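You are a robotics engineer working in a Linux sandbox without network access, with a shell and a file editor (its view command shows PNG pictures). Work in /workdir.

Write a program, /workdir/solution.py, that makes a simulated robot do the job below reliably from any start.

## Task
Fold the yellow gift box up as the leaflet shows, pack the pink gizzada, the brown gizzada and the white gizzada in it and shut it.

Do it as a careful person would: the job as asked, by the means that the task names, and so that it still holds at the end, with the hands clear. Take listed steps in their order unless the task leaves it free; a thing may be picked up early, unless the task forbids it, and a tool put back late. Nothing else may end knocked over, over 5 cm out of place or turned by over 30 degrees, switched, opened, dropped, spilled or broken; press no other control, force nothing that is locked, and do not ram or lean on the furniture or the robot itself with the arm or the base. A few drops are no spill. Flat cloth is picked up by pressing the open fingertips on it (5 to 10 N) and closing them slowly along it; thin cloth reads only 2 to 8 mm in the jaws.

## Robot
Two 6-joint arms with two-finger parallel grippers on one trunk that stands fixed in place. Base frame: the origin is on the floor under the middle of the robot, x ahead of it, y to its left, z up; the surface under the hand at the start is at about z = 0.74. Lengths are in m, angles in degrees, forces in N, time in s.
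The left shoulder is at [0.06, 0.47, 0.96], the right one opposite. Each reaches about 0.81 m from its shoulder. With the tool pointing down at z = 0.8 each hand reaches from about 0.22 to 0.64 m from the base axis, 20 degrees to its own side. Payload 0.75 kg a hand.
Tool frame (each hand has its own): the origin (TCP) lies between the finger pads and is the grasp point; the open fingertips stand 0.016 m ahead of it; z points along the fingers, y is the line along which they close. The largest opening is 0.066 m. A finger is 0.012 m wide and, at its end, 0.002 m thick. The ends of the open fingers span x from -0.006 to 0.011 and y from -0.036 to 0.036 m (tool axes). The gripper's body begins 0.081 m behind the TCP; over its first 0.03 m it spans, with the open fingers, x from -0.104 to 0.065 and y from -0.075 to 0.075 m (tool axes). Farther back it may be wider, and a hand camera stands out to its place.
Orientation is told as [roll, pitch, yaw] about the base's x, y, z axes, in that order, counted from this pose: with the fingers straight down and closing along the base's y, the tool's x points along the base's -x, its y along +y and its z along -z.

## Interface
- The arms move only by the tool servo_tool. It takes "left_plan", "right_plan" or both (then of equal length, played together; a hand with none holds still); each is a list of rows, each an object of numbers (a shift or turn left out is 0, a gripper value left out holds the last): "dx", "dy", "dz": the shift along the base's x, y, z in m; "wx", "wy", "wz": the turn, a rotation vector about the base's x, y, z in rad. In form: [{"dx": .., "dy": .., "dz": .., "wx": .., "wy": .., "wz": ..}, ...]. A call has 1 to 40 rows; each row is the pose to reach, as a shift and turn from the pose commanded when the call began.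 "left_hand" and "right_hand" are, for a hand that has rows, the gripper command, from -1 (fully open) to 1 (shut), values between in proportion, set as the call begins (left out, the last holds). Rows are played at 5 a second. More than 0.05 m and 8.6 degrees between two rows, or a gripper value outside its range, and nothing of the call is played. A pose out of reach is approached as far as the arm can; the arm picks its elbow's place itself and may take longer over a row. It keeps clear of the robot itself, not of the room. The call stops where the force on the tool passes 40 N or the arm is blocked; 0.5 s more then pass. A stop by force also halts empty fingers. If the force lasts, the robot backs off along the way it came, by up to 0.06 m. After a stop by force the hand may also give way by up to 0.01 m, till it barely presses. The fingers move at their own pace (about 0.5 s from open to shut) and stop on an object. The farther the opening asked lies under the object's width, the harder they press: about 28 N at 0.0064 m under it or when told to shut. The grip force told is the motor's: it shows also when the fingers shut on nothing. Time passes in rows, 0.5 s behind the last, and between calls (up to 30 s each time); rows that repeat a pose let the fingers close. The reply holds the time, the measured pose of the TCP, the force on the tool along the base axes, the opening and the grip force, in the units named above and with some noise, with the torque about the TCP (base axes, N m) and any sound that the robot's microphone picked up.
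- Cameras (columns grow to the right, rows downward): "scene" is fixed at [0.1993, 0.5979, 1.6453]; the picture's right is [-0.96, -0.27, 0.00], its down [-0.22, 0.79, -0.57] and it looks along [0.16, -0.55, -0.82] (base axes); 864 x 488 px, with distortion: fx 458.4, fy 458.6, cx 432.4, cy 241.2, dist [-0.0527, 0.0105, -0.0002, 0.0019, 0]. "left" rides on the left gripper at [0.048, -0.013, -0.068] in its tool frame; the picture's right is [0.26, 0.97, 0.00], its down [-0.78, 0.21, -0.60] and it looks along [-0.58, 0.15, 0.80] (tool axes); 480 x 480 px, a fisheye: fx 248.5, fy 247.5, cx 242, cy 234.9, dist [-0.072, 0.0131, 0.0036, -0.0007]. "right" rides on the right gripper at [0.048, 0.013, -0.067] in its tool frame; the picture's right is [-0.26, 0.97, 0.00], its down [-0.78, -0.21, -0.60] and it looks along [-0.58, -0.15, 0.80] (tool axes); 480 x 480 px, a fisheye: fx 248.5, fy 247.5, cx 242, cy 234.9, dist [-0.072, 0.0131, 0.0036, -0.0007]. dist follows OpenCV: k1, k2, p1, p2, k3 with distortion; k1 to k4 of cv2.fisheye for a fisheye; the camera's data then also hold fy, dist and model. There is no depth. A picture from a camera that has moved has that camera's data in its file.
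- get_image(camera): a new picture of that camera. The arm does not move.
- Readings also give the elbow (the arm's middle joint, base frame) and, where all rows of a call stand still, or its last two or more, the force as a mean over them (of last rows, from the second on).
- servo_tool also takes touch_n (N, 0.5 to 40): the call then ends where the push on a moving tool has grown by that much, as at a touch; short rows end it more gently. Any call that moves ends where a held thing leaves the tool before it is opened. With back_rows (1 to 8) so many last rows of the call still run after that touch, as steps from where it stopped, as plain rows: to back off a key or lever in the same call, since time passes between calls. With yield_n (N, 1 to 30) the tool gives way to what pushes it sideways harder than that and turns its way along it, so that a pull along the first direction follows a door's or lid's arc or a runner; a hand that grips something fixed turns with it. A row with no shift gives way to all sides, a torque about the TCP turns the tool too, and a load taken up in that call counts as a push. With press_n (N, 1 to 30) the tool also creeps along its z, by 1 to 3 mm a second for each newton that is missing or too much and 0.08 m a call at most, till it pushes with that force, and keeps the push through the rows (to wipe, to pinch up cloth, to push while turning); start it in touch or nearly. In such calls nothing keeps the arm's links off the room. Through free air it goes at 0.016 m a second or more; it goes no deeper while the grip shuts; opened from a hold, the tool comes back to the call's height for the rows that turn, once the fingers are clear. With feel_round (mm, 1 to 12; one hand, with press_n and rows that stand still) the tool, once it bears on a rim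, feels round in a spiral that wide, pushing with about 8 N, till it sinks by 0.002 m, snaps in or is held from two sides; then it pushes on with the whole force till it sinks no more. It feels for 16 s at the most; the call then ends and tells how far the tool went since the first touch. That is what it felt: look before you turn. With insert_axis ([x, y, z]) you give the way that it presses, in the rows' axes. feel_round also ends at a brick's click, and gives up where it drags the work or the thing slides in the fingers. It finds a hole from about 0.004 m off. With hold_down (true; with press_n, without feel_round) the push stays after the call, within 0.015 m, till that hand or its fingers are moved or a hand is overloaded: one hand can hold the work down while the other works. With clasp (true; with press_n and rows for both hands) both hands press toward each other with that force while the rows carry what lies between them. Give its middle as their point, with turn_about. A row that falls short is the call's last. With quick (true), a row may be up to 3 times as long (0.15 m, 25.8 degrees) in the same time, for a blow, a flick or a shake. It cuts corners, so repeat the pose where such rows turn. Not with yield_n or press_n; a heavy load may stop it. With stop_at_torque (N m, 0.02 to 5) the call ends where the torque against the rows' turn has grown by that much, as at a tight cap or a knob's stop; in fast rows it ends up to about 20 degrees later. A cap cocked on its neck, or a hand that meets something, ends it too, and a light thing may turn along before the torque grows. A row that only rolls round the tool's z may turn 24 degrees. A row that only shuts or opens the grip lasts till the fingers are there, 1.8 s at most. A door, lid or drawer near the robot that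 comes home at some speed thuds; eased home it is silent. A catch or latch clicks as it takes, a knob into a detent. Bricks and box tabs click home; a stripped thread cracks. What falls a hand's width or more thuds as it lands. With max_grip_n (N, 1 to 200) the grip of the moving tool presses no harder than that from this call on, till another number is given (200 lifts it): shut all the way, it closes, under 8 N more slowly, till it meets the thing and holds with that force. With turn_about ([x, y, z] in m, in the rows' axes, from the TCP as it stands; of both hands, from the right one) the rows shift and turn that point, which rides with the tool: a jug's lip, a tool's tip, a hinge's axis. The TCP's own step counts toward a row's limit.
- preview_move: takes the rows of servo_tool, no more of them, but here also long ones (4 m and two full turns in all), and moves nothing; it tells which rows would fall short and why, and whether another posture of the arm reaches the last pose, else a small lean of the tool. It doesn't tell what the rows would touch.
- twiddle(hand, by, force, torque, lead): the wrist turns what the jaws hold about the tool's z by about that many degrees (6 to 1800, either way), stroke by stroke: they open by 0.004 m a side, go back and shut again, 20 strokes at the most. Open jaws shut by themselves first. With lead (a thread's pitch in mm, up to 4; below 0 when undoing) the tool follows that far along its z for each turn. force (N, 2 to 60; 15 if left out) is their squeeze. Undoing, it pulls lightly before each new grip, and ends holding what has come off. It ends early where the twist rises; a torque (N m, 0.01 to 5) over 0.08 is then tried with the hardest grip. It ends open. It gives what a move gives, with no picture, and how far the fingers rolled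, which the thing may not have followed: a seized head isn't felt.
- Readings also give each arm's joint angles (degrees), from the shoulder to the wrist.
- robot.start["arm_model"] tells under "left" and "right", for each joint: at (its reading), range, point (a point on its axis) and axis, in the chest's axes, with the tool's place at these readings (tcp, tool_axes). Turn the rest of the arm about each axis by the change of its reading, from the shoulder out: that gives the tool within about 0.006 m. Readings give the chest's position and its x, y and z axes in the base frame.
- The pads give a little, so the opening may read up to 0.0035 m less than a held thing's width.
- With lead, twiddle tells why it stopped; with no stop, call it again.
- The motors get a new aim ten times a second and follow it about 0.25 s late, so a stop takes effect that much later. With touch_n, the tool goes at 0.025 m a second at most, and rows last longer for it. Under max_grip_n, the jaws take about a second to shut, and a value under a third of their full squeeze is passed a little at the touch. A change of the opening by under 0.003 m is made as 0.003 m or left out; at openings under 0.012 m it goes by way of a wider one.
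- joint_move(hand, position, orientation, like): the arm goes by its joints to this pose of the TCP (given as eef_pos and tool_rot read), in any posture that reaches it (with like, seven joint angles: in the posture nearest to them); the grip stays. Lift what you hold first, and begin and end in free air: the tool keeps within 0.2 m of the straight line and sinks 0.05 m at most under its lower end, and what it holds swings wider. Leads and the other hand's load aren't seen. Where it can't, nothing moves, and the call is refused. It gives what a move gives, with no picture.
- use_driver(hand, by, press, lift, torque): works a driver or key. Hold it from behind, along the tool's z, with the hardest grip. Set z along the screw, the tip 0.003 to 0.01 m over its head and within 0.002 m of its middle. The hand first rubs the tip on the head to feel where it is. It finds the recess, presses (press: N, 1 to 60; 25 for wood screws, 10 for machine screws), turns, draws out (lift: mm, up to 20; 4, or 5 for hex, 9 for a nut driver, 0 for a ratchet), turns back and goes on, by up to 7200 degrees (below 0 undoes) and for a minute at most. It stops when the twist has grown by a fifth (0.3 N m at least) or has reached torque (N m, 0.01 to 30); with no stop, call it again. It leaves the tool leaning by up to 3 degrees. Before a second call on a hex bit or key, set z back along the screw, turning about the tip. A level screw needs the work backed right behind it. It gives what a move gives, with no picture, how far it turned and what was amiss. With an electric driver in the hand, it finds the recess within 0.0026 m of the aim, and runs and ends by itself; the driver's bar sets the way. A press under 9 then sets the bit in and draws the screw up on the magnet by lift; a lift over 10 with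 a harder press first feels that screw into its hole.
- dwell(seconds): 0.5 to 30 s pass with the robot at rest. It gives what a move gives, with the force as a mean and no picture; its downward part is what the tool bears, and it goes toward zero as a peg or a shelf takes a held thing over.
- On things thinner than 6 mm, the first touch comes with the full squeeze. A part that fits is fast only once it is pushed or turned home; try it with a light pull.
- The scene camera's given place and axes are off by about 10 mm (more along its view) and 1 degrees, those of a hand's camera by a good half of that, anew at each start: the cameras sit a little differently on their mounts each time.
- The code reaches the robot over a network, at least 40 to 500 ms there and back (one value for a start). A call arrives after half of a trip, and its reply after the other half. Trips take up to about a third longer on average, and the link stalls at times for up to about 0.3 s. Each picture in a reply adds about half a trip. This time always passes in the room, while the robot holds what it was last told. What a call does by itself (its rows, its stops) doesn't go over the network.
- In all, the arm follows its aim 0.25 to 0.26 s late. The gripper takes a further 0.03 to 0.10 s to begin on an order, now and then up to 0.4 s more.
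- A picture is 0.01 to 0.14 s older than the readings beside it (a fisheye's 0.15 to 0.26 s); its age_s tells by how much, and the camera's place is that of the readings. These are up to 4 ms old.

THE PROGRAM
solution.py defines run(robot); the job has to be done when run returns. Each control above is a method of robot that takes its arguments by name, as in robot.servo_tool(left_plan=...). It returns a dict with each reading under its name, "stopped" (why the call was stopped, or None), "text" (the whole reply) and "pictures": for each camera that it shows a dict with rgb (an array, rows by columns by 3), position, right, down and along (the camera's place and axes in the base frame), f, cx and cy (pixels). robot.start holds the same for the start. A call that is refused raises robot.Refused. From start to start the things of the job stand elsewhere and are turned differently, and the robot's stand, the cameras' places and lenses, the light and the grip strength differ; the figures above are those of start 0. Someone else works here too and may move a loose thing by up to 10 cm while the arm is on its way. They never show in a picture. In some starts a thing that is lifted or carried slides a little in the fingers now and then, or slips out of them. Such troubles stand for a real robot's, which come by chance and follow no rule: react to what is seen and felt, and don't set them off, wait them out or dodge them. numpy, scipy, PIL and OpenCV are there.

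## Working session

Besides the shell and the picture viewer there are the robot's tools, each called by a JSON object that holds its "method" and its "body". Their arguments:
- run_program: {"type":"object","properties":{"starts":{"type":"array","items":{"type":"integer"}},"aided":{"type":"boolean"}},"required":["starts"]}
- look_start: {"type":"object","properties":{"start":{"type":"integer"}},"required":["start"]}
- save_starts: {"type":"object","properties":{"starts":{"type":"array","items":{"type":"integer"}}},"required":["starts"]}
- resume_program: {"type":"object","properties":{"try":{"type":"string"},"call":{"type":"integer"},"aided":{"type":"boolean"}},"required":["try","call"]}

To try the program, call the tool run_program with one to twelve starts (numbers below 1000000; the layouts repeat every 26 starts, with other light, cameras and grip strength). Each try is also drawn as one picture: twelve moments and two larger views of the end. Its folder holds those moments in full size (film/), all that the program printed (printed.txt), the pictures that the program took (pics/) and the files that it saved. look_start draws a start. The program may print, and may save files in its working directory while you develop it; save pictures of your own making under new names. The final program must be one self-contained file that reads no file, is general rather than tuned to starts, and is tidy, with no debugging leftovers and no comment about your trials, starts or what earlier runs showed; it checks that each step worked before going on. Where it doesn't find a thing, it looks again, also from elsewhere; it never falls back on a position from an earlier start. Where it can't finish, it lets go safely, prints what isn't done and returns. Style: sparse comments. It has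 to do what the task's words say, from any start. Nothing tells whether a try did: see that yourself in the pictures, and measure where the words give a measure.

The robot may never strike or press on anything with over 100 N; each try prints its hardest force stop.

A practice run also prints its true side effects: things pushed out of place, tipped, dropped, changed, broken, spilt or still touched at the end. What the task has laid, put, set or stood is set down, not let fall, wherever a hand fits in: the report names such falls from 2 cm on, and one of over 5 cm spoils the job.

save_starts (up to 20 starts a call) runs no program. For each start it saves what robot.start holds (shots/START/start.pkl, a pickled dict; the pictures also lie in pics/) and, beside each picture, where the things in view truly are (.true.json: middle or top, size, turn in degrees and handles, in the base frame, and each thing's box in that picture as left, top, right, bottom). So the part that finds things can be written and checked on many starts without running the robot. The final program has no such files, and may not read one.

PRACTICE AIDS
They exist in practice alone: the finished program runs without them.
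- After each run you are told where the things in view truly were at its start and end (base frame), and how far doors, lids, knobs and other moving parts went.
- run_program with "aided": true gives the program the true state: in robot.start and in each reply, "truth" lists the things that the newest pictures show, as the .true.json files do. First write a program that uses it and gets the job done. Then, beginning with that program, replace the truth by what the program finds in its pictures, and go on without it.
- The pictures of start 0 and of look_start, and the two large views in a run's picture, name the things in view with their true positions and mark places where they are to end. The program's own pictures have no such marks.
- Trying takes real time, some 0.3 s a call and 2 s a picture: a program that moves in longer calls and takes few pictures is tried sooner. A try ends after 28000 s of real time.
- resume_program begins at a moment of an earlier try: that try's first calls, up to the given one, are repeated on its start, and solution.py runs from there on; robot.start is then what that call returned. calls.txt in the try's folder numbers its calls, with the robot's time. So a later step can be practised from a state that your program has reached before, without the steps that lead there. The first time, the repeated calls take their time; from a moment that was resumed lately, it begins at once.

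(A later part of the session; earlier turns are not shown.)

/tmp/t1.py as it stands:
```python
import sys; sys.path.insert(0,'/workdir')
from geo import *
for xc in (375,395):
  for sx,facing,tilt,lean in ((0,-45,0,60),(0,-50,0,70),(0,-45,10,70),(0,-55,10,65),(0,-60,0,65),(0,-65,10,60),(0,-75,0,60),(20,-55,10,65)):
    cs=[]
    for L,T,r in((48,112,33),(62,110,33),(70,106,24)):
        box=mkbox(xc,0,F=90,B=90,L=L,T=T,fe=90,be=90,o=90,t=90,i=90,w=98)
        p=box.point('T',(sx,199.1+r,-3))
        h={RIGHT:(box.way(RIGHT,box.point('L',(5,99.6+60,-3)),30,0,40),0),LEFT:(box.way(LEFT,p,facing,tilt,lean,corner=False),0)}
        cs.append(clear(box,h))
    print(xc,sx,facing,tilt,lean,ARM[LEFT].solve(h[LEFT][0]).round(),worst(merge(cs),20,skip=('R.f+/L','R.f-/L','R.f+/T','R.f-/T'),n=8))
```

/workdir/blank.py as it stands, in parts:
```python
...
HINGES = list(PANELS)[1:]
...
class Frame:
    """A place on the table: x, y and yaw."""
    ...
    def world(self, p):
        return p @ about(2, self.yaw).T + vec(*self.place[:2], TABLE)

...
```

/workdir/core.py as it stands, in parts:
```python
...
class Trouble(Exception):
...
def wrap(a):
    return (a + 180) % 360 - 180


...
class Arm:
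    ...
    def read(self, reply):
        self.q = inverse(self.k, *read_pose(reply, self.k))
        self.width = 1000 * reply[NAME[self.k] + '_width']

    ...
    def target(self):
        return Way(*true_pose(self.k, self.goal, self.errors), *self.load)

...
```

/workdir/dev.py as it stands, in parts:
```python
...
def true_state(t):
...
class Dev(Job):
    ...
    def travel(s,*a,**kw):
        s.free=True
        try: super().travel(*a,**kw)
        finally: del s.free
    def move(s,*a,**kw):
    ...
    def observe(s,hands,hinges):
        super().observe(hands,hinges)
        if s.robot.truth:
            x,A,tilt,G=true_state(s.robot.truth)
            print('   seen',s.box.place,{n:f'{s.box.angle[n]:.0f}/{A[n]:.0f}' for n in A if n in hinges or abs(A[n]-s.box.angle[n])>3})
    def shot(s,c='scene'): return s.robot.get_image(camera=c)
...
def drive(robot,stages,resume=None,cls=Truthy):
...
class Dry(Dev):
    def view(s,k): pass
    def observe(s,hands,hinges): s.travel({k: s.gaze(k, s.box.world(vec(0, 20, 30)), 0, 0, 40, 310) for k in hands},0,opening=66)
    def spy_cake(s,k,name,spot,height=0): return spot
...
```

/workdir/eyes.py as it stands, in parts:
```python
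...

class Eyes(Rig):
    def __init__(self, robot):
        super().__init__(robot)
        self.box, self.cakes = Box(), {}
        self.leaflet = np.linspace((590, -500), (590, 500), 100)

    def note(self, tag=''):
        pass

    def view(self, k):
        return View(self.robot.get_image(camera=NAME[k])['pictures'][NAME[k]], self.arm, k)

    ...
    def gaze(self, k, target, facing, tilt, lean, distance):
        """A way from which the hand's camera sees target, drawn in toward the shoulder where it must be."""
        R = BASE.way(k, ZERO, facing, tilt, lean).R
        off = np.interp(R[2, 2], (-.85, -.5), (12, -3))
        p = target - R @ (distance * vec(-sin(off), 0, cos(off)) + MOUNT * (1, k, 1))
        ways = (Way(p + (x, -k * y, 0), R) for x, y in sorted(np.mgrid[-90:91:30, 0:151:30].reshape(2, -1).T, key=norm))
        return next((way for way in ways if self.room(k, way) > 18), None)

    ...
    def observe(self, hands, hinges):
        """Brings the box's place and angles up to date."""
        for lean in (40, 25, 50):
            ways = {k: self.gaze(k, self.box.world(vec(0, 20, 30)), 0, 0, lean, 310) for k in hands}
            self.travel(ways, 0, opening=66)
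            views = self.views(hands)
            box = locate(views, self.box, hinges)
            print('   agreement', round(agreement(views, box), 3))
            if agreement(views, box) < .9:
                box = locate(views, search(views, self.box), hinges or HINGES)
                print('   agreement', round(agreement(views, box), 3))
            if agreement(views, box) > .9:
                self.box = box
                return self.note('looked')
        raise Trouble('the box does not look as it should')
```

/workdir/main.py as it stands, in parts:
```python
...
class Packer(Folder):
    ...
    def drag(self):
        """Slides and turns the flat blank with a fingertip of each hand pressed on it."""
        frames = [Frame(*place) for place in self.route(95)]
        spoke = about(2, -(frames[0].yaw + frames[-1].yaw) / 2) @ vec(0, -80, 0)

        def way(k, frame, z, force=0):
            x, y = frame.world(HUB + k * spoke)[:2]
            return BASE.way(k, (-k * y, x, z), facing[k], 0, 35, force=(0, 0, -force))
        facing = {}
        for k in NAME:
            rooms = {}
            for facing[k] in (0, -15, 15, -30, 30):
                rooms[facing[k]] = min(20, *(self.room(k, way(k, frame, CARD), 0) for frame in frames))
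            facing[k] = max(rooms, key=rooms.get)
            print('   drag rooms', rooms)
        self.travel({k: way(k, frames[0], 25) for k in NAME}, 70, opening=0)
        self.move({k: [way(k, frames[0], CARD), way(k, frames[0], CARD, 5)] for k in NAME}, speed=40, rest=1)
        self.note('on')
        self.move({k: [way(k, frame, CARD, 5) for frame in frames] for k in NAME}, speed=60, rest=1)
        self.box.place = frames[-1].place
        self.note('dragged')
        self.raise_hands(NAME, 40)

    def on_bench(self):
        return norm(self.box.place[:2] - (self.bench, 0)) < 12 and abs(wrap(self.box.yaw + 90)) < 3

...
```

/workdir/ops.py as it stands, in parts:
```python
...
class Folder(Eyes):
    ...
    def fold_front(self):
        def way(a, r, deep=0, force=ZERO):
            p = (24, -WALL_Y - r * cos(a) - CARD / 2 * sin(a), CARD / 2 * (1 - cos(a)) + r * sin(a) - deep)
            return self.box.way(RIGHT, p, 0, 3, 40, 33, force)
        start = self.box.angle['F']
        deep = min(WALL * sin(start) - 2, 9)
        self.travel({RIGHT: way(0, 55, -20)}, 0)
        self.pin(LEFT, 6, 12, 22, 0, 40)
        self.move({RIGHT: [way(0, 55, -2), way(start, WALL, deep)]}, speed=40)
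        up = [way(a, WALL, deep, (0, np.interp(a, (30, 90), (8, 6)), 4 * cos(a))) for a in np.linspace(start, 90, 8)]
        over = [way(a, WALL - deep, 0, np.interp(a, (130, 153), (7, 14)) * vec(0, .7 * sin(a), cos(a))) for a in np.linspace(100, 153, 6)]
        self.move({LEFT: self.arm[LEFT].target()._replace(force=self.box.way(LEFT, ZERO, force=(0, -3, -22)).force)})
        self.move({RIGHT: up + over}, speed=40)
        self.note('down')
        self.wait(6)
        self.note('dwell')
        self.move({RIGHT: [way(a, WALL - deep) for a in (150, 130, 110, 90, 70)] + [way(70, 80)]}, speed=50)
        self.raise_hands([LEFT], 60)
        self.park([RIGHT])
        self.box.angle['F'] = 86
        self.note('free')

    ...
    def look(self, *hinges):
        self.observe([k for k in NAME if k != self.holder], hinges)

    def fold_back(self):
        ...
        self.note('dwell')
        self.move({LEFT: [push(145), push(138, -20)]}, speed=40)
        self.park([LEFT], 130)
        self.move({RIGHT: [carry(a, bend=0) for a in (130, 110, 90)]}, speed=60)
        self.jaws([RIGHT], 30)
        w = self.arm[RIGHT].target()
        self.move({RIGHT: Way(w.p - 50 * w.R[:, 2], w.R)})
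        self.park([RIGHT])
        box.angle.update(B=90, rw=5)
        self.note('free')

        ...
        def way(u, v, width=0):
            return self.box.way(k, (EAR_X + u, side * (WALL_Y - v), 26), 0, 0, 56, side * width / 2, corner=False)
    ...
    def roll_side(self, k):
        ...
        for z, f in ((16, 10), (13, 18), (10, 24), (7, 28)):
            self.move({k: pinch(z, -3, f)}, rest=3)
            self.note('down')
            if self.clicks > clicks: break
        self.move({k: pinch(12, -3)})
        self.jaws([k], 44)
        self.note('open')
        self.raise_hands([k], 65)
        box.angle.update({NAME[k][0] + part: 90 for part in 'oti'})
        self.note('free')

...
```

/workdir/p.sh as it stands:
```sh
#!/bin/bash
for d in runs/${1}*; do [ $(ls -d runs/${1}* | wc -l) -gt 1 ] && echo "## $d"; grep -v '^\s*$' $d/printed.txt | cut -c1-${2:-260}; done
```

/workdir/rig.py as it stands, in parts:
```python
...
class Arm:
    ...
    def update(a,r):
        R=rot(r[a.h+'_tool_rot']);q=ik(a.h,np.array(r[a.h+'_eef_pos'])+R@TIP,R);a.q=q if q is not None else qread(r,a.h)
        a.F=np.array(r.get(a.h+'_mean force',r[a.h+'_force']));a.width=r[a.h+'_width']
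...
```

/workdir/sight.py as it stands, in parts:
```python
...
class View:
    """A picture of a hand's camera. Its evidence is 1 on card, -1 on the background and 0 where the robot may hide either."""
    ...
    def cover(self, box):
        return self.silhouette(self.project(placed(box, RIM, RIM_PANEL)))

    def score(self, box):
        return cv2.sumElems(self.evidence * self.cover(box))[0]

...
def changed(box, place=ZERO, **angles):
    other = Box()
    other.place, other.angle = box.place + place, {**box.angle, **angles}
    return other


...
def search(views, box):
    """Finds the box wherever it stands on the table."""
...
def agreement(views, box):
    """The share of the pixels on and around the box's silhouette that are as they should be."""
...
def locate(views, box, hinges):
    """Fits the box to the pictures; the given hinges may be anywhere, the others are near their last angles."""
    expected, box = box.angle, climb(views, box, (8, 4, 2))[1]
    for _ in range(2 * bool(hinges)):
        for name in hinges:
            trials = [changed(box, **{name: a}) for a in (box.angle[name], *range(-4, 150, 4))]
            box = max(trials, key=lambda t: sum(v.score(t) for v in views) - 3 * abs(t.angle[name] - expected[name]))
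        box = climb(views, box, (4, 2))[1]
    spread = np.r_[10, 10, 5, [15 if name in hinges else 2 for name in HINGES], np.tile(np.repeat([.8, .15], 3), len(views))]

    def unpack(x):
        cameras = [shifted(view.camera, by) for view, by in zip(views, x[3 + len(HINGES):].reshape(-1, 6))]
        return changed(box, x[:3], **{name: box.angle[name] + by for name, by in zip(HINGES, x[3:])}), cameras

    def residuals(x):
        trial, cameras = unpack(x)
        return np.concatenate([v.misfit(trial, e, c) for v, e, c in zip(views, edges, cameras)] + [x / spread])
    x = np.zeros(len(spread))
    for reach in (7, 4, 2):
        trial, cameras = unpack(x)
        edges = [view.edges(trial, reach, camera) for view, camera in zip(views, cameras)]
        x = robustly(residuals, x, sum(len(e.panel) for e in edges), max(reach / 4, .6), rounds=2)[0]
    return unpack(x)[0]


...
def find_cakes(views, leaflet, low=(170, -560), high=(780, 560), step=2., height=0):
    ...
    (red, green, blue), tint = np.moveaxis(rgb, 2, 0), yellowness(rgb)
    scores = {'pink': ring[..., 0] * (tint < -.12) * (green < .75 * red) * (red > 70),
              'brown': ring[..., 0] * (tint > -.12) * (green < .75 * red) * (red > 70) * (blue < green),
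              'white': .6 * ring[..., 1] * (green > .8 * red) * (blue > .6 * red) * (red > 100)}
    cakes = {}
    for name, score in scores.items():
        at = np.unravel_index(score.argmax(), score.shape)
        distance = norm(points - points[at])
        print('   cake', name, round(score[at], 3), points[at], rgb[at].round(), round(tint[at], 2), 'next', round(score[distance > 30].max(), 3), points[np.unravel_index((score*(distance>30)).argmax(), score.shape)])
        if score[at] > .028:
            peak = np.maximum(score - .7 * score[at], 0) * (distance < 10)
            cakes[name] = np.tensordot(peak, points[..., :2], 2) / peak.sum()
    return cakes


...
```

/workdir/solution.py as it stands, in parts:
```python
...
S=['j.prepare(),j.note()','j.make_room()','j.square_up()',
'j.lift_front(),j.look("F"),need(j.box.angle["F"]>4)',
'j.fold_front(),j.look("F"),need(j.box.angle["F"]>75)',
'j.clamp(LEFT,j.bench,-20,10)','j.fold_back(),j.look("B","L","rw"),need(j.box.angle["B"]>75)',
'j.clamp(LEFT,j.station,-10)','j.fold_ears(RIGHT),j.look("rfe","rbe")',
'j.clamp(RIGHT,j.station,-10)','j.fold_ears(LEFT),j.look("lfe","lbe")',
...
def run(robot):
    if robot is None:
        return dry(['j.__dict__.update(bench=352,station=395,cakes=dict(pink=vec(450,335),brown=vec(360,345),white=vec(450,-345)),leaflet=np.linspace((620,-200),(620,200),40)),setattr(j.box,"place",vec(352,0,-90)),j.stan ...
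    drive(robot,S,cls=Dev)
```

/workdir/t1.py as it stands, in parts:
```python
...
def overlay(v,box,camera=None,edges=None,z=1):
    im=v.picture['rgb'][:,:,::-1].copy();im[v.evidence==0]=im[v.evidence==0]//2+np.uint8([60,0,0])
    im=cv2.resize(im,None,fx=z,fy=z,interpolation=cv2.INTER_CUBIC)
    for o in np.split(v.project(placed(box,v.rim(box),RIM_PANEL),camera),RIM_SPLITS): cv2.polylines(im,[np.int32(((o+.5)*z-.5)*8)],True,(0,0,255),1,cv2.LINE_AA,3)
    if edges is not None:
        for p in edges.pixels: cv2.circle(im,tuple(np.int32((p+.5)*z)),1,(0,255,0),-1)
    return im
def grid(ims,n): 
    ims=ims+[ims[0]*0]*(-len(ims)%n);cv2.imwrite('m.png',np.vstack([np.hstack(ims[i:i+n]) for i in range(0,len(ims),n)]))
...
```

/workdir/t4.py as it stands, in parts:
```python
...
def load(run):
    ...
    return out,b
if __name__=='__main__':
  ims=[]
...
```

```bash
cd /workdir && python3 - <<'E'
s=open('sight.py').read()
s=s.replace("*range(-4, 150, 4))","*range(-60 if name[-1] == 'e' else -8, 150, 4))")
open('sight.py','w').write(s)
s=open('eyes.py').read()
i=s.index("            box = locate(views, self.box, hinges)");j=s.index("        raise Trouble('the box does not look")
s=s[:i]+'''            for free, moved in ((hinges, False), (hinges, True), (HINGES, False)):
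                box = locate(views, search(views, self.box) if moved else self.box, free)
                print('   agreement', round(agreement(views, box), 3))
                if agreement(views, box) > .92:
                    self.box = box
                    return self.note('looked')
'''+s[j:]
open('eyes.py','w').write(s)
s=open('main.py').read()
s=s.replace("""speed=60, rest=1)
        self.box.place = frames[-1].place""","""speed=60, rest=1)
        for _ in range(2):
            self.move({k: self.arm[k].target() for k in NAME}, rest=1, firm=NAME)
        self.box.place = frames[-1].place""").replace("abs(wrap(self.box.yaw + 90)) < 3","abs(wrap(self.box.yaw + 90)) < 4").replace("            print('   drag rooms', rooms)\n","")
open('main.py','w').write(s)
s=open('sight.py').read()
s=s.replace("        print('   cake', name, round(score[at], 3), points[at], rgb[at].round(), round(tint[at], 2), 'next', round(score[distance > 30].max(), 3), points[np.unravel_index((score*(distance>30)).argmax(), score.shape)])\n","        if score[at] > .02: print('   cake', name, round(score[at], 3), points[at], rgb[at].round(), round(tint[at], 2), 'next', round(score[distance > 30].max(), 3))\n")
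open('sight.py','w').write(s)
s=open('ops.py').read()
s=s.replace("self.box.angle['F'] = 86","self.box.angle.update(F=90, lfe=-35, rfe=-35)").replace("box.angle.update(B=90, rw=5)","box.angle.update(B=87, rw=3, lbe=-27, rbe=-27)")
open('ops.py','w').write(s)
s=open('solution.py').read()
s=s.replace('j.fold_front(),j.look("F")','j.fold_front(),j.look("F","lfe","rfe")').replace('j.look("B","L","rw")','j.look("B","L","rw","lbe","rbe")')
s=s.replace("drive(robot,S,cls=Dev)","drive(robot,['j.look(\"lfe\",\"rfe\")']+S[6:],('063_start22',205),cls=Dev)")
open('solution.py','w').write(s)
E
```

```text
(no output)
```

{"method": "resume_program", "body": {"try": "runs/063_start22", "call": 205, "aided": true}}

```text
start 22: the program crashed; ended at 324 s after 0 calls; force stops 0; side effects: gift box front is still touched; picture: runs/064_start22/film.png
truly, at the start (base frame, m): yellow gift box middle [0.337, -0.035, 0.741], turned -88.0 degrees; pink gizzada middle [0.285, 0.345, 0.749], turned -114.0 degrees; yellow gift box inside top [0.341, -0.035, 0.743], turned -88.0 degrees; brown gizzada middle [0.434, 0.212, 0.749], turned -131.0 degrees; white gizzada middle [0.42, -0.29, 0.749], turned 139.0 degrees; yellow gift box right outer wall middle [0.341, -0.167, 0.741], turned to -0.0 degrees (shut 90.0, open 0.0); yellow gift box right front ear middle [0.267, -0.165, 0.741], turned to -0.0 degrees (shut 90.0, open 0.0); yellow gift box right wall top middle [0.342, -0.195, 0.741], turned to 0.0 degrees (shut 90.0, open 0.0); yellow gift box left inner wall middle [0.33, 0.151, 0.741], turned to 0.0 degrees (shut 90.0, open 0.0); yellow gift box right inner wall middle [0.343, -0.221, 0.741], turned to 0.0 degrees (shut 90.0, open 0.0); yellow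 gift box left wall top middle [0.331, 0.125, 0.741], turned to 0.0 degrees (shut 90.0, open 0.0); yellow gift box right back ear middle [0.415, -0.159, 0.741], turned to 0.0 degrees (shut 90.0, open 0.0); yellow gift box front wall middle [0.261, -0.038, 0.741], turned to 0.0 degrees (shut 90.0, open 0.0); yellow gift box left back ear middle [0.406, 0.095, 0.741], turned to 0.0 degrees (shut 90.0, open 0.0); yellow gift box left outer wall middle [0.332, 0.098, 0.741], turned to -0.0 degrees (shut 90.0, open 0.0); yellow gift box back wall middle [0.412, -0.032, 0.741], turned to -0.0 degrees (shut 90.0, open 0.0)
truly, at the end (base frame, m): yellow gift box middle [0.355, -0.025, 0.742], turned -91.0 degrees; pink gizzada middle [0.285, 0.345, 0.749], turned -114.0 degrees; yellow gift box inside top [0.359, -0.025, 0.743], turned -91.0 degrees; brown gizzada middle [0.455, 0.326, 0.749], turned -101.0 degrees; white gizzada middle [0.443, -0.354, 0.749], turned 107.0 degrees; yellow gift box front wall middle [0.303, -0.024, 0.765], turned to 89.8 degrees (shut 90.0, open 0.0); yellow gift box left front ear middle [0.292, 0.099, 0.764], turned to -35.7 degrees (shut 90.0, open 0.0); yellow gift box left outer wall middle [0.357, 0.107, 0.742], turned to 0.2 degrees (shut 90.0, open 0.0); yellow gift box back wall middle [0.43, -0.027, 0.742], turned to -0.0 degrees (shut 90.0, open 0.0); yellow gift box left wall top middle [0.358, 0.134, 0.742], turned to -0.0 degrees (shut 90.0, open 0.0); yellow gift box left back ear middle [0.431, 0.1, 0.742], turned to 0.0 degrees (shut 90.0, open 0.0); yellow gift box right front ear middle [0.288, -0.147, 0.764], turned to -35.7 degrees (shut 90.0, open 0.0); yellow gift box left inner wall middle [0.358, 0.161, 0.742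], turned to -0.0 degrees (shut 90.0, open 0.0); yellow gift box right outer wall middle [0.352, -0.158, 0.742], turned to 0.3 degrees (shut 90.0, open 0.0); yellow gift box right wall top middle [0.352, -0.185, 0.742], turned to -0.0 degrees (shut 90.0, open 0.0); yellow gift box lid middle [0.504, -0.028, 0.742], turned to -0.0 degrees (shut 90.0, open 0.0)
truly, parts that move: yellow gift box right outer wall turns from 90 (shut) to 0 (open) degrees: -0 at the start, -0 to 0.8 on the way, 0.3 at the end; yellow gift box right front ear turns from 90 (shut) to 0 (open) degrees: -0 at the start, -67.2 to -0 on the way, -35.7 at the end; yellow gift box right wall top turns from 90 (shut) to 0 (open) degrees: 0 at the start, 0 to 0 on the way, -0 at the end; yellow gift box left inner wall turns from 90 (shut) to 0 (open) degrees: 0 at the start, 0 to 0 on the way, -0 at the end; yellow gift box right inner wall turns from 90 (shut) to 0 (open) degrees: 0 at the start, 0 to 0 on the way, -0 at the end; yellow gift box left wall top turns from 90 (shut) to 0 (open) degrees: 0 at the start, 0 to 0 on the way, -0 at the end; yellow gift box right back ear turns from 90 (shut) to 0 (open) degrees: 0 at the start, 0 to 0.1 on the way, 0.1 at the end; yellow gift box front wall turns from 90 (shut) to 0 (open) degrees: 0 at the start, 0 to 157.3 on the way, 89.8 at the end
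Traceback (most recent call last):
  File "solution.py", line 19, in run
    drive(robot,['j.look("lfe","rfe")']+S[6:],('063_start22',205),cls=Dev)
    ~~~~~^^^^^^^^^^^^^^^^^^^^^^^^^^^^^^^^^^^^^^^^^^^^^^^^^^^^^^^^^^^^^^^^^
  File "/workdir/dev.py", line 109, in drive
    spy=Spy(robot,resume[1] if resume else 0);job=cls(spy);hist={}
                                                  ~~~^^^^^
  File "/workdir/eyes.py", line 14, in __init__
    super().__init__(robot)
    ~~~~~~~~~~~~~~~~^^^^^^^
  File "/workdir/core.py", line 198, in __init__
    self.arm = {k: Arm(k, robot.start) for k in NAME}
                   ~~~^^^^^^^^^^^^^^^^
  File "/workdir/core.py", line 132, in __init__
    self.lens = read_pose(reply, k)[1].T @ picture_axes(reply['pictures'][NAME[k]])
                                                        ~~~~~~~~~~~~~~~~~^^^^^^^^^
KeyError: 'left'
```

```bash
cd /workdir; ./p.sh 064 220 | grep -v "~" | sed 's/np.float64//g' | tail -n +18
```

```text
(no output)
```

```bash
cd /workdir && python3 - <<'E'
s=open('dev.py').read()
s=s.replace("job=cls(spy);hist={}","job=cls.__new__(cls) if resume else cls(spy);job.robot=spy;hist={}")
open('dev.py','w').write(s)
E
cat > q.sh <<'E'
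#!/bin/bash
cd /workdir; ./p.sh $1 ${2:-220} | grep -v "~" | sed 's/np.float64//g; s/  */ /g; s/\[ /[/g'
E
chmod +x q.sh
```

```text
(no output)
```

{"method": "resume_program", "body": {"try": "runs/063_start22", "call": 205, "aided": true}}

```text
start 22: the program ran to its end; ended at 624 s after 163 calls; force stops 0; side effects: gift box front is still touched; picture: runs/065_start22/film.png
truly, at the start (base frame, m): yellow gift box middle [0.337, -0.035, 0.741], turned -88.0 degrees; pink gizzada middle [0.285, 0.345, 0.749], turned -114.0 degrees; yellow gift box inside top [0.341, -0.035, 0.743], turned -88.0 degrees; brown gizzada middle [0.434, 0.212, 0.749], turned -131.0 degrees; white gizzada middle [0.42, -0.29, 0.749], turned 139.0 degrees; yellow gift box right outer wall middle [0.341, -0.167, 0.741], turned to -0.0 degrees (shut 90.0, open 0.0); yellow gift box right front ear middle [0.267, -0.165, 0.741], turned to -0.0 degrees (shut 90.0, open 0.0); yellow gift box right wall top middle [0.342, -0.195, 0.741], turned to 0.0 degrees (shut 90.0, open 0.0); yellow gift box left inner wall middle [0.33, 0.151, 0.741], turned to 0.0 degrees (shut 90.0, open 0.0); yellow gift box right inner wall middle [0.343, -0.221, 0.741], turned to 0.0 degrees (shut 90.0, open 0.0); yellow gift box left wall top middle [0.331, 0.125, 0.741], turned to 0.0 degrees (shut 90.0, open 0.0); yellow gift box right back ear middle [0.415, -0.159, 0.741], turned to 0.0 degrees (shut 90.0, open 0.0); yellow gift box front wall middle [0.261, -0.038, 0.741], turned to 0.0 degrees (shut 90.0, open 0.0); yellow gift box left back ear middle [0.406, 0.095, 0.741], turned to 0.0 degrees (shut 90.0, open 0.0); yellow gift box left outer wall middle [0.332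, 0.098, 0.741], turned to -0.0 degrees (shut 90.0, open 0.0); yellow gift box back wall middle [0.412, -0.032, 0.741], turned to -0.0 degrees (shut 90.0, open 0.0)
truly, at the end (base frame, m): yellow gift box middle [0.397, -0.019, 0.742], turned -92.0 degrees; pink gizzada middle [0.285, 0.345, 0.749], turned -114.0 degrees; yellow gift box inside top [0.401, -0.019, 0.743], turned -92.0 degrees; brown gizzada middle [0.455, 0.326, 0.749], turned -101.0 degrees; white gizzada middle [0.443, -0.354, 0.749], turned 107.0 degrees; yellow gift box front wall middle [0.346, -0.017, 0.766], turned to 89.8 degrees (shut 90.0, open 0.0); yellow gift box left inner wall middle [0.401, 0.082, 0.768], turned to 99.5 degrees (shut 90.0, open 0.0); yellow gift box left wall top middle [0.401, 0.086, 0.791], turned to 79.5 degrees (shut 90.0, open 0.0); yellow gift box left outer wall middle [0.402, 0.089, 0.766], turned to 89.5 degrees (shut 90.0, open 0.0); yellow gift box left back ear middle [0.431, 0.085, 0.765], turned to 89.4 degrees (shut 90.0, open 0.0); yellow gift box back wall middle [0.449, -0.021, 0.766], turned to 89.4 degrees (shut 90.0, open 0.0); yellow gift box right lid wing middle [0.444, -0.136, 0.841], turned to 2.9 degrees (shut 90.0, open 0.0); yellow gift box lid middle [0.45, -0.022, 0.84], turned to -0.0 degrees (shut 90.0, open 0.0); yellow gift box left lid wing middle [0.454, 0.092, 0.841], turned to 1.1 degrees (shut 90.0, open 0.0); yellow gift box right front ear middle [0.363, -0.123, 0.764], turned to 89.4 degrees (shut 90.0, open 0.0); yellow gift box right inner wall middle [0.393, -0.121, 0.767], turned to 98.5 degrees (shut 90.0, open 0.0)
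truly, parts that move: yellow gift box right outer wall turns from 90 (shut) to 0 (open) degrees: -0 at the start, -1.8 to 90.7 on the way, 89.5 at the end; yellow gift box right front ear turns from 90 (shut) to 0 (open) degrees: -0 at the start, -35.7 to 172 on the way, 89.4 at the end; yellow gift box right wall top turns from 90 (shut) to 0 (open) degrees: 0 at the start, 0 to 99.1 on the way, 80.5 at the end; yellow gift box left inner wall turns from 90 (shut) to 0 (open) degrees: 0 at the start, 0 to 107.2 on the way, 99.5 at the end; yellow gift box right inner wall turns from 90 (shut) to 0 (open) degrees: 0 at the start, 0 to 106.5 on the way, 98.5 at the end; yellow gift box left wall top turns from 90 (shut) to 0 (open) degrees: 0 at the start, 0 to 98.1 on the way, 79.5 at the end; yellow gift box right back ear turns from 90 (shut) to 0 (open) degrees: 0 at the start, -27.3 to 172 on the way, 89.4 at the end; yellow gift box front wall turns from 90 (shut) to 0 (open) degrees: 0 at the start, 0 to 92.8 on the way, 89.8 at the end
```

```bash
cd /workdir; ./q.sh 065 | tail -n +18
```

```text
235 looked | l [-126 33 200] e[1 0 -1] w65 g0 | r [162 35 199] e[1 -1 -2] w66 g0 | box d[8.1 0.8] -1.0 rbe=-12
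 seen [352.8 -0.4 -90.6] {'rw': '3/3', 'L': '0/1', 'lbe': '-13/-12', 'rbe': '-12/-12', 'lfe': '-1/-36', 'B': '85/85'}
== done j.fold_back(),j.look("B","L","rw","lbe","rbe"),need(j.box.angle["B"]>75) call 235 t 393.9
238 clamped | l [-38 -51 17] e[-1 0 -2] w2 g32 | box d[8.5 1.9] -1.4 F=91
239 placed | l [-38 -54 16] e[-2 -3 -2] w2 g32 | box d[9.3 -1.5] -1.8 
 agreement 0.939
242 looked | r [142 36 201] e[-1 -1 0] w66 g0 | box d[8.2 1.3] -1.1 
 seen [392.4 -11. -90.7] {'lfe': '-1/-36'}
== done j.clamp(LEFT,j.station,-10) call 242 t 404.6
245 swept | r [135 -63 25] e[0 0 -1] w0 g26 | box d[8.2 1.2] -1.1 rfe=-4
246 round | r [85 -48 25] e[2 1 -1] w50 g0 | box d[8.1 1.3] -1.0 F=89 L=1 rfe=131
247 pinched | r [82 -48 25] e[-1 1 -1] w5 g21 | box d[7.3 1.8] -0.7 rfe=172
248 open | r [83 -50 25] e[0 0 -1] w56 g0 | box d[7.4 1.8] -0.7 rfe=132
249 free | r [179 -49 25] e[-1 1 -1] w56 g0 | box d[7.4 1.7] -0.7 rfe=95
251 swept | r [135 67 26] e[0 3 0] w0 g26 | box d[7.3 1.5] -0.8 rbe=-1
252 round | r [84 48 25] e[1 -1 -1] w50 g0 | box d[7.9 0.6] -1.4 B=82 rbe=130
253 pinched | r [82 50 26] e[-1 0 0] w5 g20 | box d[7.9 0.4] -1.5 B=89 rbe=172
254 open | r [82 48 26] e[-1 -1 0] w56 g0 | box d[7.9 0.4] -1.5 B=86 rbe=131
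255 free | r [180 50 25] e[0 0 -1] w56 g0 | box d[7.8 0.4] -1.5 L=-0 rbe=95
 agreement 0.944
259 looked | r [144 35 201] e[0 0 0] w66 g0 | box d[8.2 0.5] -1.1 
 seen [392.4 -10.6 -91. ] {'lfe': '-1/-36', 'rfe': '93/95'}
== done j.fold_ears(RIGHT),j.look("rfe","rbe") call 259 t 438.5
266 clamped | l [-188 -45 100] e[-4 0 -1] w36 g0 | r [37 -52 18] e[0 0 -1] w2 g33 | box d[8.7 0.9] -1.5 
267 placed | r [37 -53 18] e[0 -2 -1] w2 g33 | box d[9.4 -0.7] -1.8 F=91
 agreement 0.906
 agreement 0.906
 agreement 0.94
270 looked | l [-145 33 199] e[0 1 -2] w66 g0 | box d[8.3 1.1] -1.1 
 seen [393.4 -11. -90.8] {'rbe': '100/95'}
== done j.clamp(RIGHT,j.station,-10) call 270 t 454.0
273 swept | l [-135 -66 25] e[0 -2 -1] w0 g26 | box d[8.3 1.1] -1.0 lfe=-4
274 round | l [-83 -48 25] e[0 2 -1] w50 g0 | box d[8.3 1.2] -1.0 lfe=133
275 pinched | l [-83 -49 25] e[0 0 -1] w5 g20 | box d[8.4 1.6] -1.3 lfe=172
276 open | l [-84 -51 24] e[-1 -2 -2] w56 g0 | box d[8.4 1.6] -1.3 lfe=134
277 free | l [-180 -51 24] e[0 -2 -2] w56 g0 | box d[8.3 1.6] -1.3 lfe=95
279 swept | l [-136 65 25] e[-1 2 -1] w0 g24 | box d[8.3 1.7] -1.2 lbe=-1
280 round | l [-84 50 24] e[-1 0 -2] w50 g0 | box d[8.2 1.6] -1.2 B=83 lbe=131
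281 pinched | l [-83 51 25] e[0 1 -1] w5 g20 | box d[8.1 1.6] -1.1 B=90 lbe=172
282 open | l [-84 48 23] e[-1 -1 -3] w56 g0 | box d[8.1 1.6] -1.1 B=86 lbe=129
283 free | l [-180 48 25] e[0 -1 -1] w56 g0 | box d[8.1 1.8] -1.1 lbe=98
 agreement 0.951
287 looked | l [-144 29 201] e[0 -1 0] w66 g0 | box d[8.2 0.7] -1.1 
 seen [394.7 -10.8 -90.8] {'rbe': '100/95', 'lfe': '101/95'}
== done j.fold_ears(LEFT),j.look("lfe","lbe") call 287 t 491.0
289 hoisted | l [-201 -6 21] e[0 -1 -1] w66 g0 | r [37 -53 38] e[1 0 0] w2 g33 | box d[9.5 -0.5] -1.8 tilt 11 B=85 F=75
290 under | l [-174 -4 12] e[0 1 0] w66 g0 | box d[11.2 -0.9] -2.0 tilt 11 
291 lowered | l [-171 -3 21] e[2 2 1] w66 g0 | r [41 -51 18] e[4 0 -1] w2 g33 | box d[13.3 0.8] -2.0 F=91 li=4 lo=7 lt=5
292 lift 22 | l [-162 -3 44] e[2 2 1] w66 g0 | box d[13.3 1. ] -2.0 li=9 lo=15 lt=11
293 lift 45 | l [-138 -5 75] e[2 0 -1] w66 g0 | box d[13.2 1.1] -1.9 lo=38
294 lift 90 | l [-71 -5 100] e[1 0 1] w66 g0 | box d[13. 1.2] -2.0 li=6 lo=87 lt=7
295 over | l [-46 -5 88] e[1 0 2] w66 g0 | box d[13. 1.2] -2.0 li=13 lo=91 lt=35
296 free | l [-158 -6 108] e[1 -1 -2] w66 g0 | box d[12.7 1.2] -2.0 li=1 lo=45 lt=14
 agreement 0.941
299 looked | l [-147 27 203] e[2 -1 2] w66 g0 | box d[8.4 0.9] -1.0 
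 seen [395.3 -15. -91.7] {'rbe': '100/95', 'lfe': '101/95'}
== done j.raise_side(LEFT),j.look("lo","lt","li"),need(j.box.angle["lo"]>25) call 299 t 514.3
301 upright | l [-92 -6 49] e[-1 -1 -3] w48 g0 | box d[8. 1.1] -1.0 li=12 lo=91 lt=71
302 roll 185 | l [-91 -7 38] e[-5 -2 -6] w40 g0 | box d[8. 1.1] -1.0 lt=92
303 roll 200 | l [-92 -6 33] e[-3 -1 -4] w40 g0 | box d[7.9 1.1] -1.0 lbe=97 li=23
304 roll 215 | l [-92 -6 29] e[-1 -1 -2] w40 g0 | box d[8. 1.1] -1.0 li=33 lt=93
305 roll 226 | l [-93 -6 26] e[0 -1 -1] w40 g0 | box d[8. 1.1] -1.0 lbe=96 li=39
306 roll 236 | l [-95 -6 21] e[1 -1 -1] w40 g0 | box d[7.9 1. ] -1.0 li=47 lt=96
307 roll 245 | l [-98 -6 18] e[2 -1 -1] w36 g1 | box d[7.8 1. ] -1.0 lbe=92 lfe=94 li=53 lo=90 lt=98
308 roll 252 | l [-100 -6 19] e[2 -1 1] w30 g3 | box d[7.7 1. ] -1.0 B=87 lbe=94 li=58
 !! stopped in row 1 (left hand): the held thing left the tool; the commanded pose is now the measured one []
310 roll 260 | l [-104 -5 16] e[1 0 1] w28 g0 | r [35 -51 18] e[0 0 0] w2 g33 | box d[7.3 1.8] -1.1 lbe=89 lfe=89 li=81 lt=84
 !! stopped in row 1 (left hand): the held thing left the tool; the commanded pose is now the measured one []
312 roll 270 | l [-107 -5 16] e[3 0 1] w20 g3 | r [36 -51 17] e[0 0 0] w2 g34 | box d[7.5 1.4] -1.2 lbe=91 lfe=91 li=102 lt=71
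313 squeeze | l [-109 -5 16] e[0 0 1] w14 g8 | box d[7.2 1. ] -1.0 lfe=90 li=107 lt=73
314 level | l [-107 -5 15] e[-2 0 -2] w9 g9 | box d[7.2 1. ] -1.0 lbe=90 li=104 lt=76
 !! None ['heard: click']
315 down | l [-106 -6 13] e[-1 -1 -3] w9 g8 | box d[7.2 1. ] -0.9 li=101 lt=80
317 open | l [-105 -4 10] e[0 1 -2] w44 g0 | box d[7.3 1.3] -1.0 B=88 li=100
318 free | l [-107 -5 73] e[-2 0 -4] w44 g0 | box d[7.4 1.1] -1.1 
 agreement 0.929
322 looked | l [-143 30 200] e[1 0 0] w66 g0 | box d[8.5 2.6] -1.1 
 seen [393.8 -14. -91.7] {'rbe': '100/95', 'lfe': '101/89', 'li': '90/100', 'lo': '92/90', 'lt': '90/80'}
== done j.roll_side(LEFT),j.park([LEFT]),j.look("lo"),need(j.box.angle["lo"]>85) call 322 t 549.5
329 clamped | l [-35 -51 20] e[2 1 1] w2 g33 | r [185 -47 99] e[1 -2 -3] w36 g0 | box d[9.9 2.7] -1.2 tilt 1 
330 placed | l [-36 -53 19] e[1 -1 0] w2 g33 | box d[9.6 0.4] -1.9 tilt 1 
 agreement 0.936
333 looked | r [143 35 200] e[0 0 -1] w66 g0 | box d[8.2 1.1] -1.2 tilt 1 
 seen [394.4 -11.1 -90.7] {'lfe': '101/89', 'li': '90/100', 'lt': '90/80', 'lbe': '98/90'}
== done j.clamp(LEFT,j.station,-10) call 333 t 564.8
335 hoisted | l [-38 -54 35] e[-1 -1 -3] w2 g33 | r [202 -5 22] e[1 0 -1] w66 g0 | box d[7. 0.7] -1.4 tilt 4 
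336 under | r [171 -6 12] e[-3 -1 0] w66 g0 | box d[6.3 0.4] -1.2 tilt 4 ro=-2
337 lowered | l [-38 -51 19] e[-2 0 0] w2 g33 | r [167 -5 23] e[-6 0 2] w66 g0 | box d[6.3 2.1] -1.3 ri=6 ro=10 rt=6
338 lift 22 | r [159 -7 44] e[-5 -2 0] w66 g0 | box d[6.4 2.2] -1.3 ri=8 ro=20 rt=9
339 lift 45 | r [137 -8 74] e[-3 -3 -2] w66 g0 | box d[6.4 2.2] -1.4 ro=40
340 lift 90 | r [71 -6 99] e[-1 -1 -1] w66 g0 | box d[6.5 2.2] -1.3 ri=6 ro=88 rt=7
341 over | r [47 -6 87] e[0 -1 1] w66 g0 | box d[6.5 2.2] -1.3 ri=13 ro=91 rt=36
342 free | r [159 -5 109] e[0 0 -2] w66 g0 | box d[6.6 2.2] -1.4 ri=1 ro=46 rt=15
 agreement 0.934
345 looked | r [144 34 201] e[-1 1 0] w66 g0 | box d[8. 0.4] -1.1 
 seen [396.2 -9.9 -90.9] {'lfe': '101/89', 'li': '90/100', 'lt': '90/80', 'lbe': '98/90'}
== done j.raise_side(RIGHT),j.look("ro","rt","ri"),need(j.box.angle["ro"]>25) call 345 t 587.8
347 upright | r [92 -8 48] e[1 -3 -4] w48 g0 | box d[8. 0.7] -1.1 ri=12 ro=91 rt=71
348 roll 185 | r [90 -7 38] e[4 -2 -6] w40 g0 | box d[8. 0.8] -1.1 ri=10 rt=92
349 roll 200 | r [90 -7 33] e[2 -2 -4] w40 g0 | box d[8.1 0.8] -1.1 ri=15 rt=99
350 roll 215 | r [90 -7 29] e[0 -2 -3] w40 g0 | box d[8.1 0.8] -1.1 ri=26
351 roll 226 | r [92 -7 25] e[-1 -2 -1] w40 g0 | box d[8. 0.8] -1.1 ri=35
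352 roll 236 | r [94 -7 22] e[-2 -2 -1] w40 g0 | box d[8. 0.7] -1.2 ri=43
353 roll 245 | r [96 -8 18] e[-4 -3 -2] w36 g1 | box d[8. 0.7] -1.2 rbe=94 ri=51
 !! stopped in row 1 (right hand): the held thing left the tool; the commanded pose is now the measured one []
355 roll 252 | l [-35 -53 20] e[1 -1 0] w2 g33 | r [99 -9 15] e[-3 -4 -2] w32 g1 | box d[9.5 -0.2] -1.3 ri=57
 !! stopped in row 1 (right hand): the held thing left the tool; the commanded pose is now the measured one []
357 roll 260 | l [-36 -52 20] e[1 0 0] w2 g33 | r [103 -6 15] e[-2 -1 0] w28 g0 | box d[8.8 1.6] -1.0 rbe=89 rfe=89 ri=84 ro=89 rt=82
358 roll 270 | r [106 -6 15] e[-3 -1 1] w19 g3 | box d[9.1 1.6] -1.1 ri=103 rt=71
359 squeeze | r [108 -6 16] e[-1 -1 1] w14 g7 | box d[9.3 1.6] -1.1 ri=106 ro=90 rt=74
360 level | r [106 -5 15] e[1 0 -2] w9 g6 | box d[9.4 1.6] -1.0 ri=105 rt=76
 !! None ['heard: click']
361 down | r [106 -7 13] e[1 -2 -3] w9 g7 | box d[9.4 1.1] -1.6 ri=100 rt=81
363 open | r [106 -5 10] e[1 0 -2] w44 g0 | box d[9.4 1.2] -1.4 B=91 L=-2 ri=98
364 free | r [106 -6 75] e[1 -1 -2] w44 g0 | box d[9.4 1.3] -1.4 
 agreement 0.943
368 looked | r [145 37 200] e[2 3 -1] w66 g0 | box d[8.7 -0.1] -1.2 L=-0
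 seen [397.5 -10.5 -91.2] {'lfe': '101/89', 'li': '90/100', 'lt': '90/80', 'lbe': '98/89', 'rfe': '93/89'}
Traceback (most recent call last):
 File "/workdir/dev.py", line 120, in drive
 eval(st,dict(globals(),j=job)) if isinstance(st,str) else st(job)
 File "<string>", line 1, in <module>
 File "/workdir/dev.py", line 156, in need
 def need(ok): assert ok
 ^^
AssertionError
368 exc | box d[8.7 -0.1] -1.2 
```

```bash
cd /workdir && cat > t9.py <<'E'
from t1 import *
from dev import *
import glob
def truebox(d,box):
    b=changed(box);b.angle.update(true_state(d['truth'])[1]);return b
def show(v,b):
    im=v.picture['rgb'][:,:,::-1].copy();s=v.evidence*(2.*v.cover(b)-1);o=overlay(v,b);o[(s<0)&(v.evidence>0)]=(255,0,0);o[(s<0)&(v.evidence<0)]=(255,0,255)
    return np.vstack([im[:330],o[:330]])
if __name__=='__main__':
  run=sys.argv[1];ims=[]
  for a in sys.argv[2:]:
    ns,*h=a.split(':');D=[pickle.load(open(glob.glob(f'runs/{run}*/view{n}.pkl')[0],'rb')) for n in ns.split(',')]
    V=[View(d['picture'],d['arms'],d['k']) for d in D];b=locate(V,D[0]['box'],h)
    print(a,b.place,{n:round(x) for n,x in b.angle.items()},round(agreement(V,b),3));ims+=[show(v,b) for v in V]
  grid(ims,4)
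E
python3 t9.py 065 368:ro 345:ro:rt:ri 287:lfe:lbe 259:rfe:rbe
```

```text
368:ro [397.5 -10.5 -91.2] {'F': 89, 'B': 89, 'L': 1, 'T': 0, 'lfe': 101, 'lbe': 98, 'lw': 2, 'lo': 90, 'lt': 90, 'li': 90, 'rfe': 93, 'rbe': 100, 'rw': 4, 'ro': 84, 'rt': 90, 'ri': 90} 0.943
345:ro:rt:ri [396.2  -9.9 -90.9] {'F': 90, 'B': 88, 'L': 0, 'T': 0, 'lfe': 101, 'lbe': 98, 'lw': 2, 'lo': 90, 'lt': 90, 'li': 90, 'rfe': 93, 'rbe': 100, 'rw': 4, 'ro': 49, 'rt': 4, 'ri': 7} 0.934
287:lfe:lbe [394.7 -10.8 -90.8] {'F': 90, 'B': 86, 'L': 0, 'T': 2, 'lfe': 101, 'lbe': 98, 'lw': 2, 'lo': 8, 'lt': -3, 'li': -2, 'rfe': 93, 'rbe': 100, 'rw': 3, 'ro': -1, 'rt': 0, 'ri': 0} 0.951
259:rfe:rbe [392.4 -10.6 -91. ] {'F': 89, 'B': 87, 'L': -1, 'T': 1, 'lfe': -1, 'lbe': -13, 'lw': 0, 'lo': 0, 'lt': -1, 'li': -1, 'rfe': 93, 'rbe': 98, 'rw': 4, 'ro': 1, 'rt': 0, 'ri': 0} 0.944Traceback (most recent call last):
  File "/workdir/t9.py", line 15, in <module>
    grid(ims,4)
    ~~~~^^^^^^^
TypeError: grid() missing 2 required positional arguments: 'step' and 'height'
```

View /workdir/m.png

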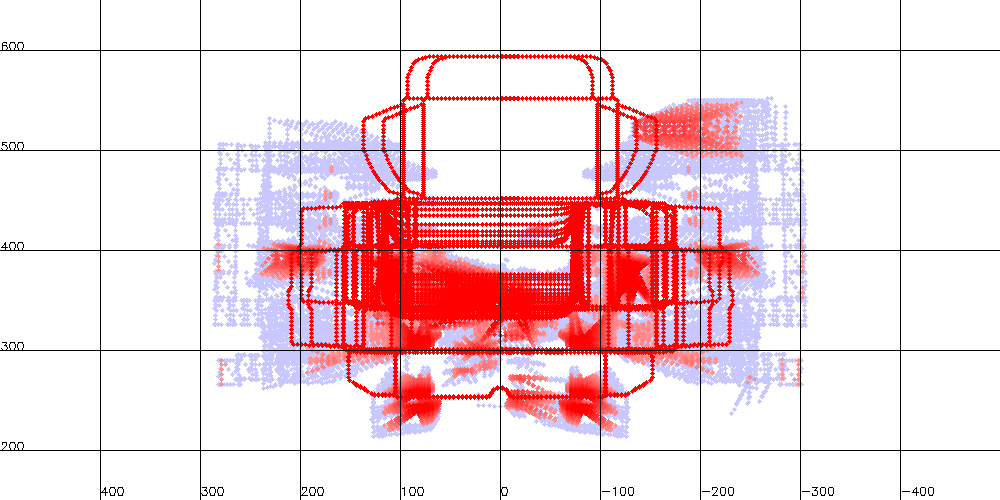

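```bash
cd /workdir && sed -i 's/^def grid(ims,n)/def tile(ims,n)/' t1.py && sed -i 's/  grid(ims,4)/  tile(ims,4)/' t9.py && python3 t9.py 065 368:ro 345:ro:rt:ri 287:lfe:lbe 259:rfe:rbe >/dev/null
```

```text
(no output)
```

View /workdir/m.png

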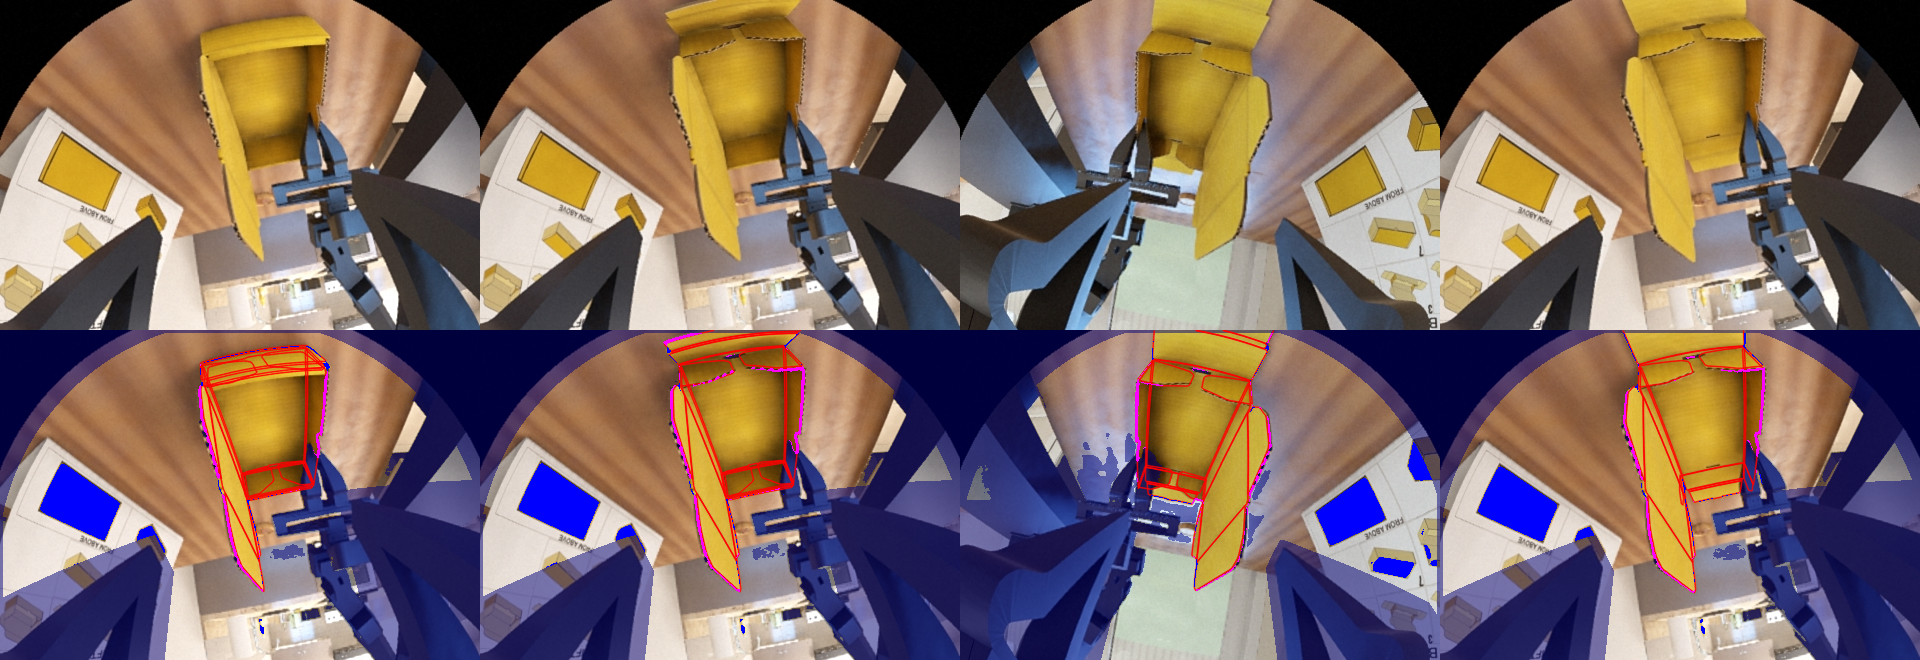

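```bash
cd /workdir && python3 - <<'E'
s=open('eyes.py').read()
s=s.replace('''        for lean in (40, 25, 50):
            ways = {k: self.gaze(k, self.box.world(vec(0, 20, 30)), 0, 0, lean, 310) for k in hands}
            self.travel(ways, 0, opening=66)
''','''        for p, lean in LOOKOUTS:
            self.travel({k: Frame(*self.box.place[:2], -90).way(k, p, 0, 0, lean) for k in hands}, 0, opening=66)
''').replace("\n\n\nclass Eyes","\nLOOKOUTS = ((145, 20, 205), 26), ((125, -15, 230), 15), ((175, 20, 205), 38)\n\n\nclass Eyes")
open('eyes.py','w').write(s)
s=open('dev.py').read()
s=s.replace("s.gaze(k, s.box.world(vec(0, 20, 30)), 0, 0, 40, 310)","Frame(*s.box.place[:2],-90).way(k,LOOKOUTS[0][0],0,0,LOOKOUTS[0][1])")
s=s.replace("{n:f'{s.box.angle[n]:.0f}/{A[n]:.0f}' for n in A if n in hinges or abs(A[n]-s.box.angle[n])>3}","' '.join(f'{n}={s.box.angle[n]:.0f}/{A.get(n,np.nan):.0f}' for n in HINGES if n in hinges or abs(A.get(n,np.nan)-s.box.angle[n])>3)")
open('dev.py','w').write(s)
s=open('ops.py').read()
s=s.replace("box.angle.update({NAME[k][0] + part: 90 for part in 'oti'})","box.angle.update({NAME[k][0] + part: a for part, a in dict(o=90, t=80, i=99, fe=90, be=90).items()})")
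open('ops.py','w').write(s)
s=open('solution.py').read()
s=s.replace('"]>85)','"]>78)').replace("""['j.look("lfe","rfe")']+S[6:],('063_start22',205)""","S[15:],('065_start22',345)")
open('solution.py','w').write(s)
E
```

```text
(no output)
```

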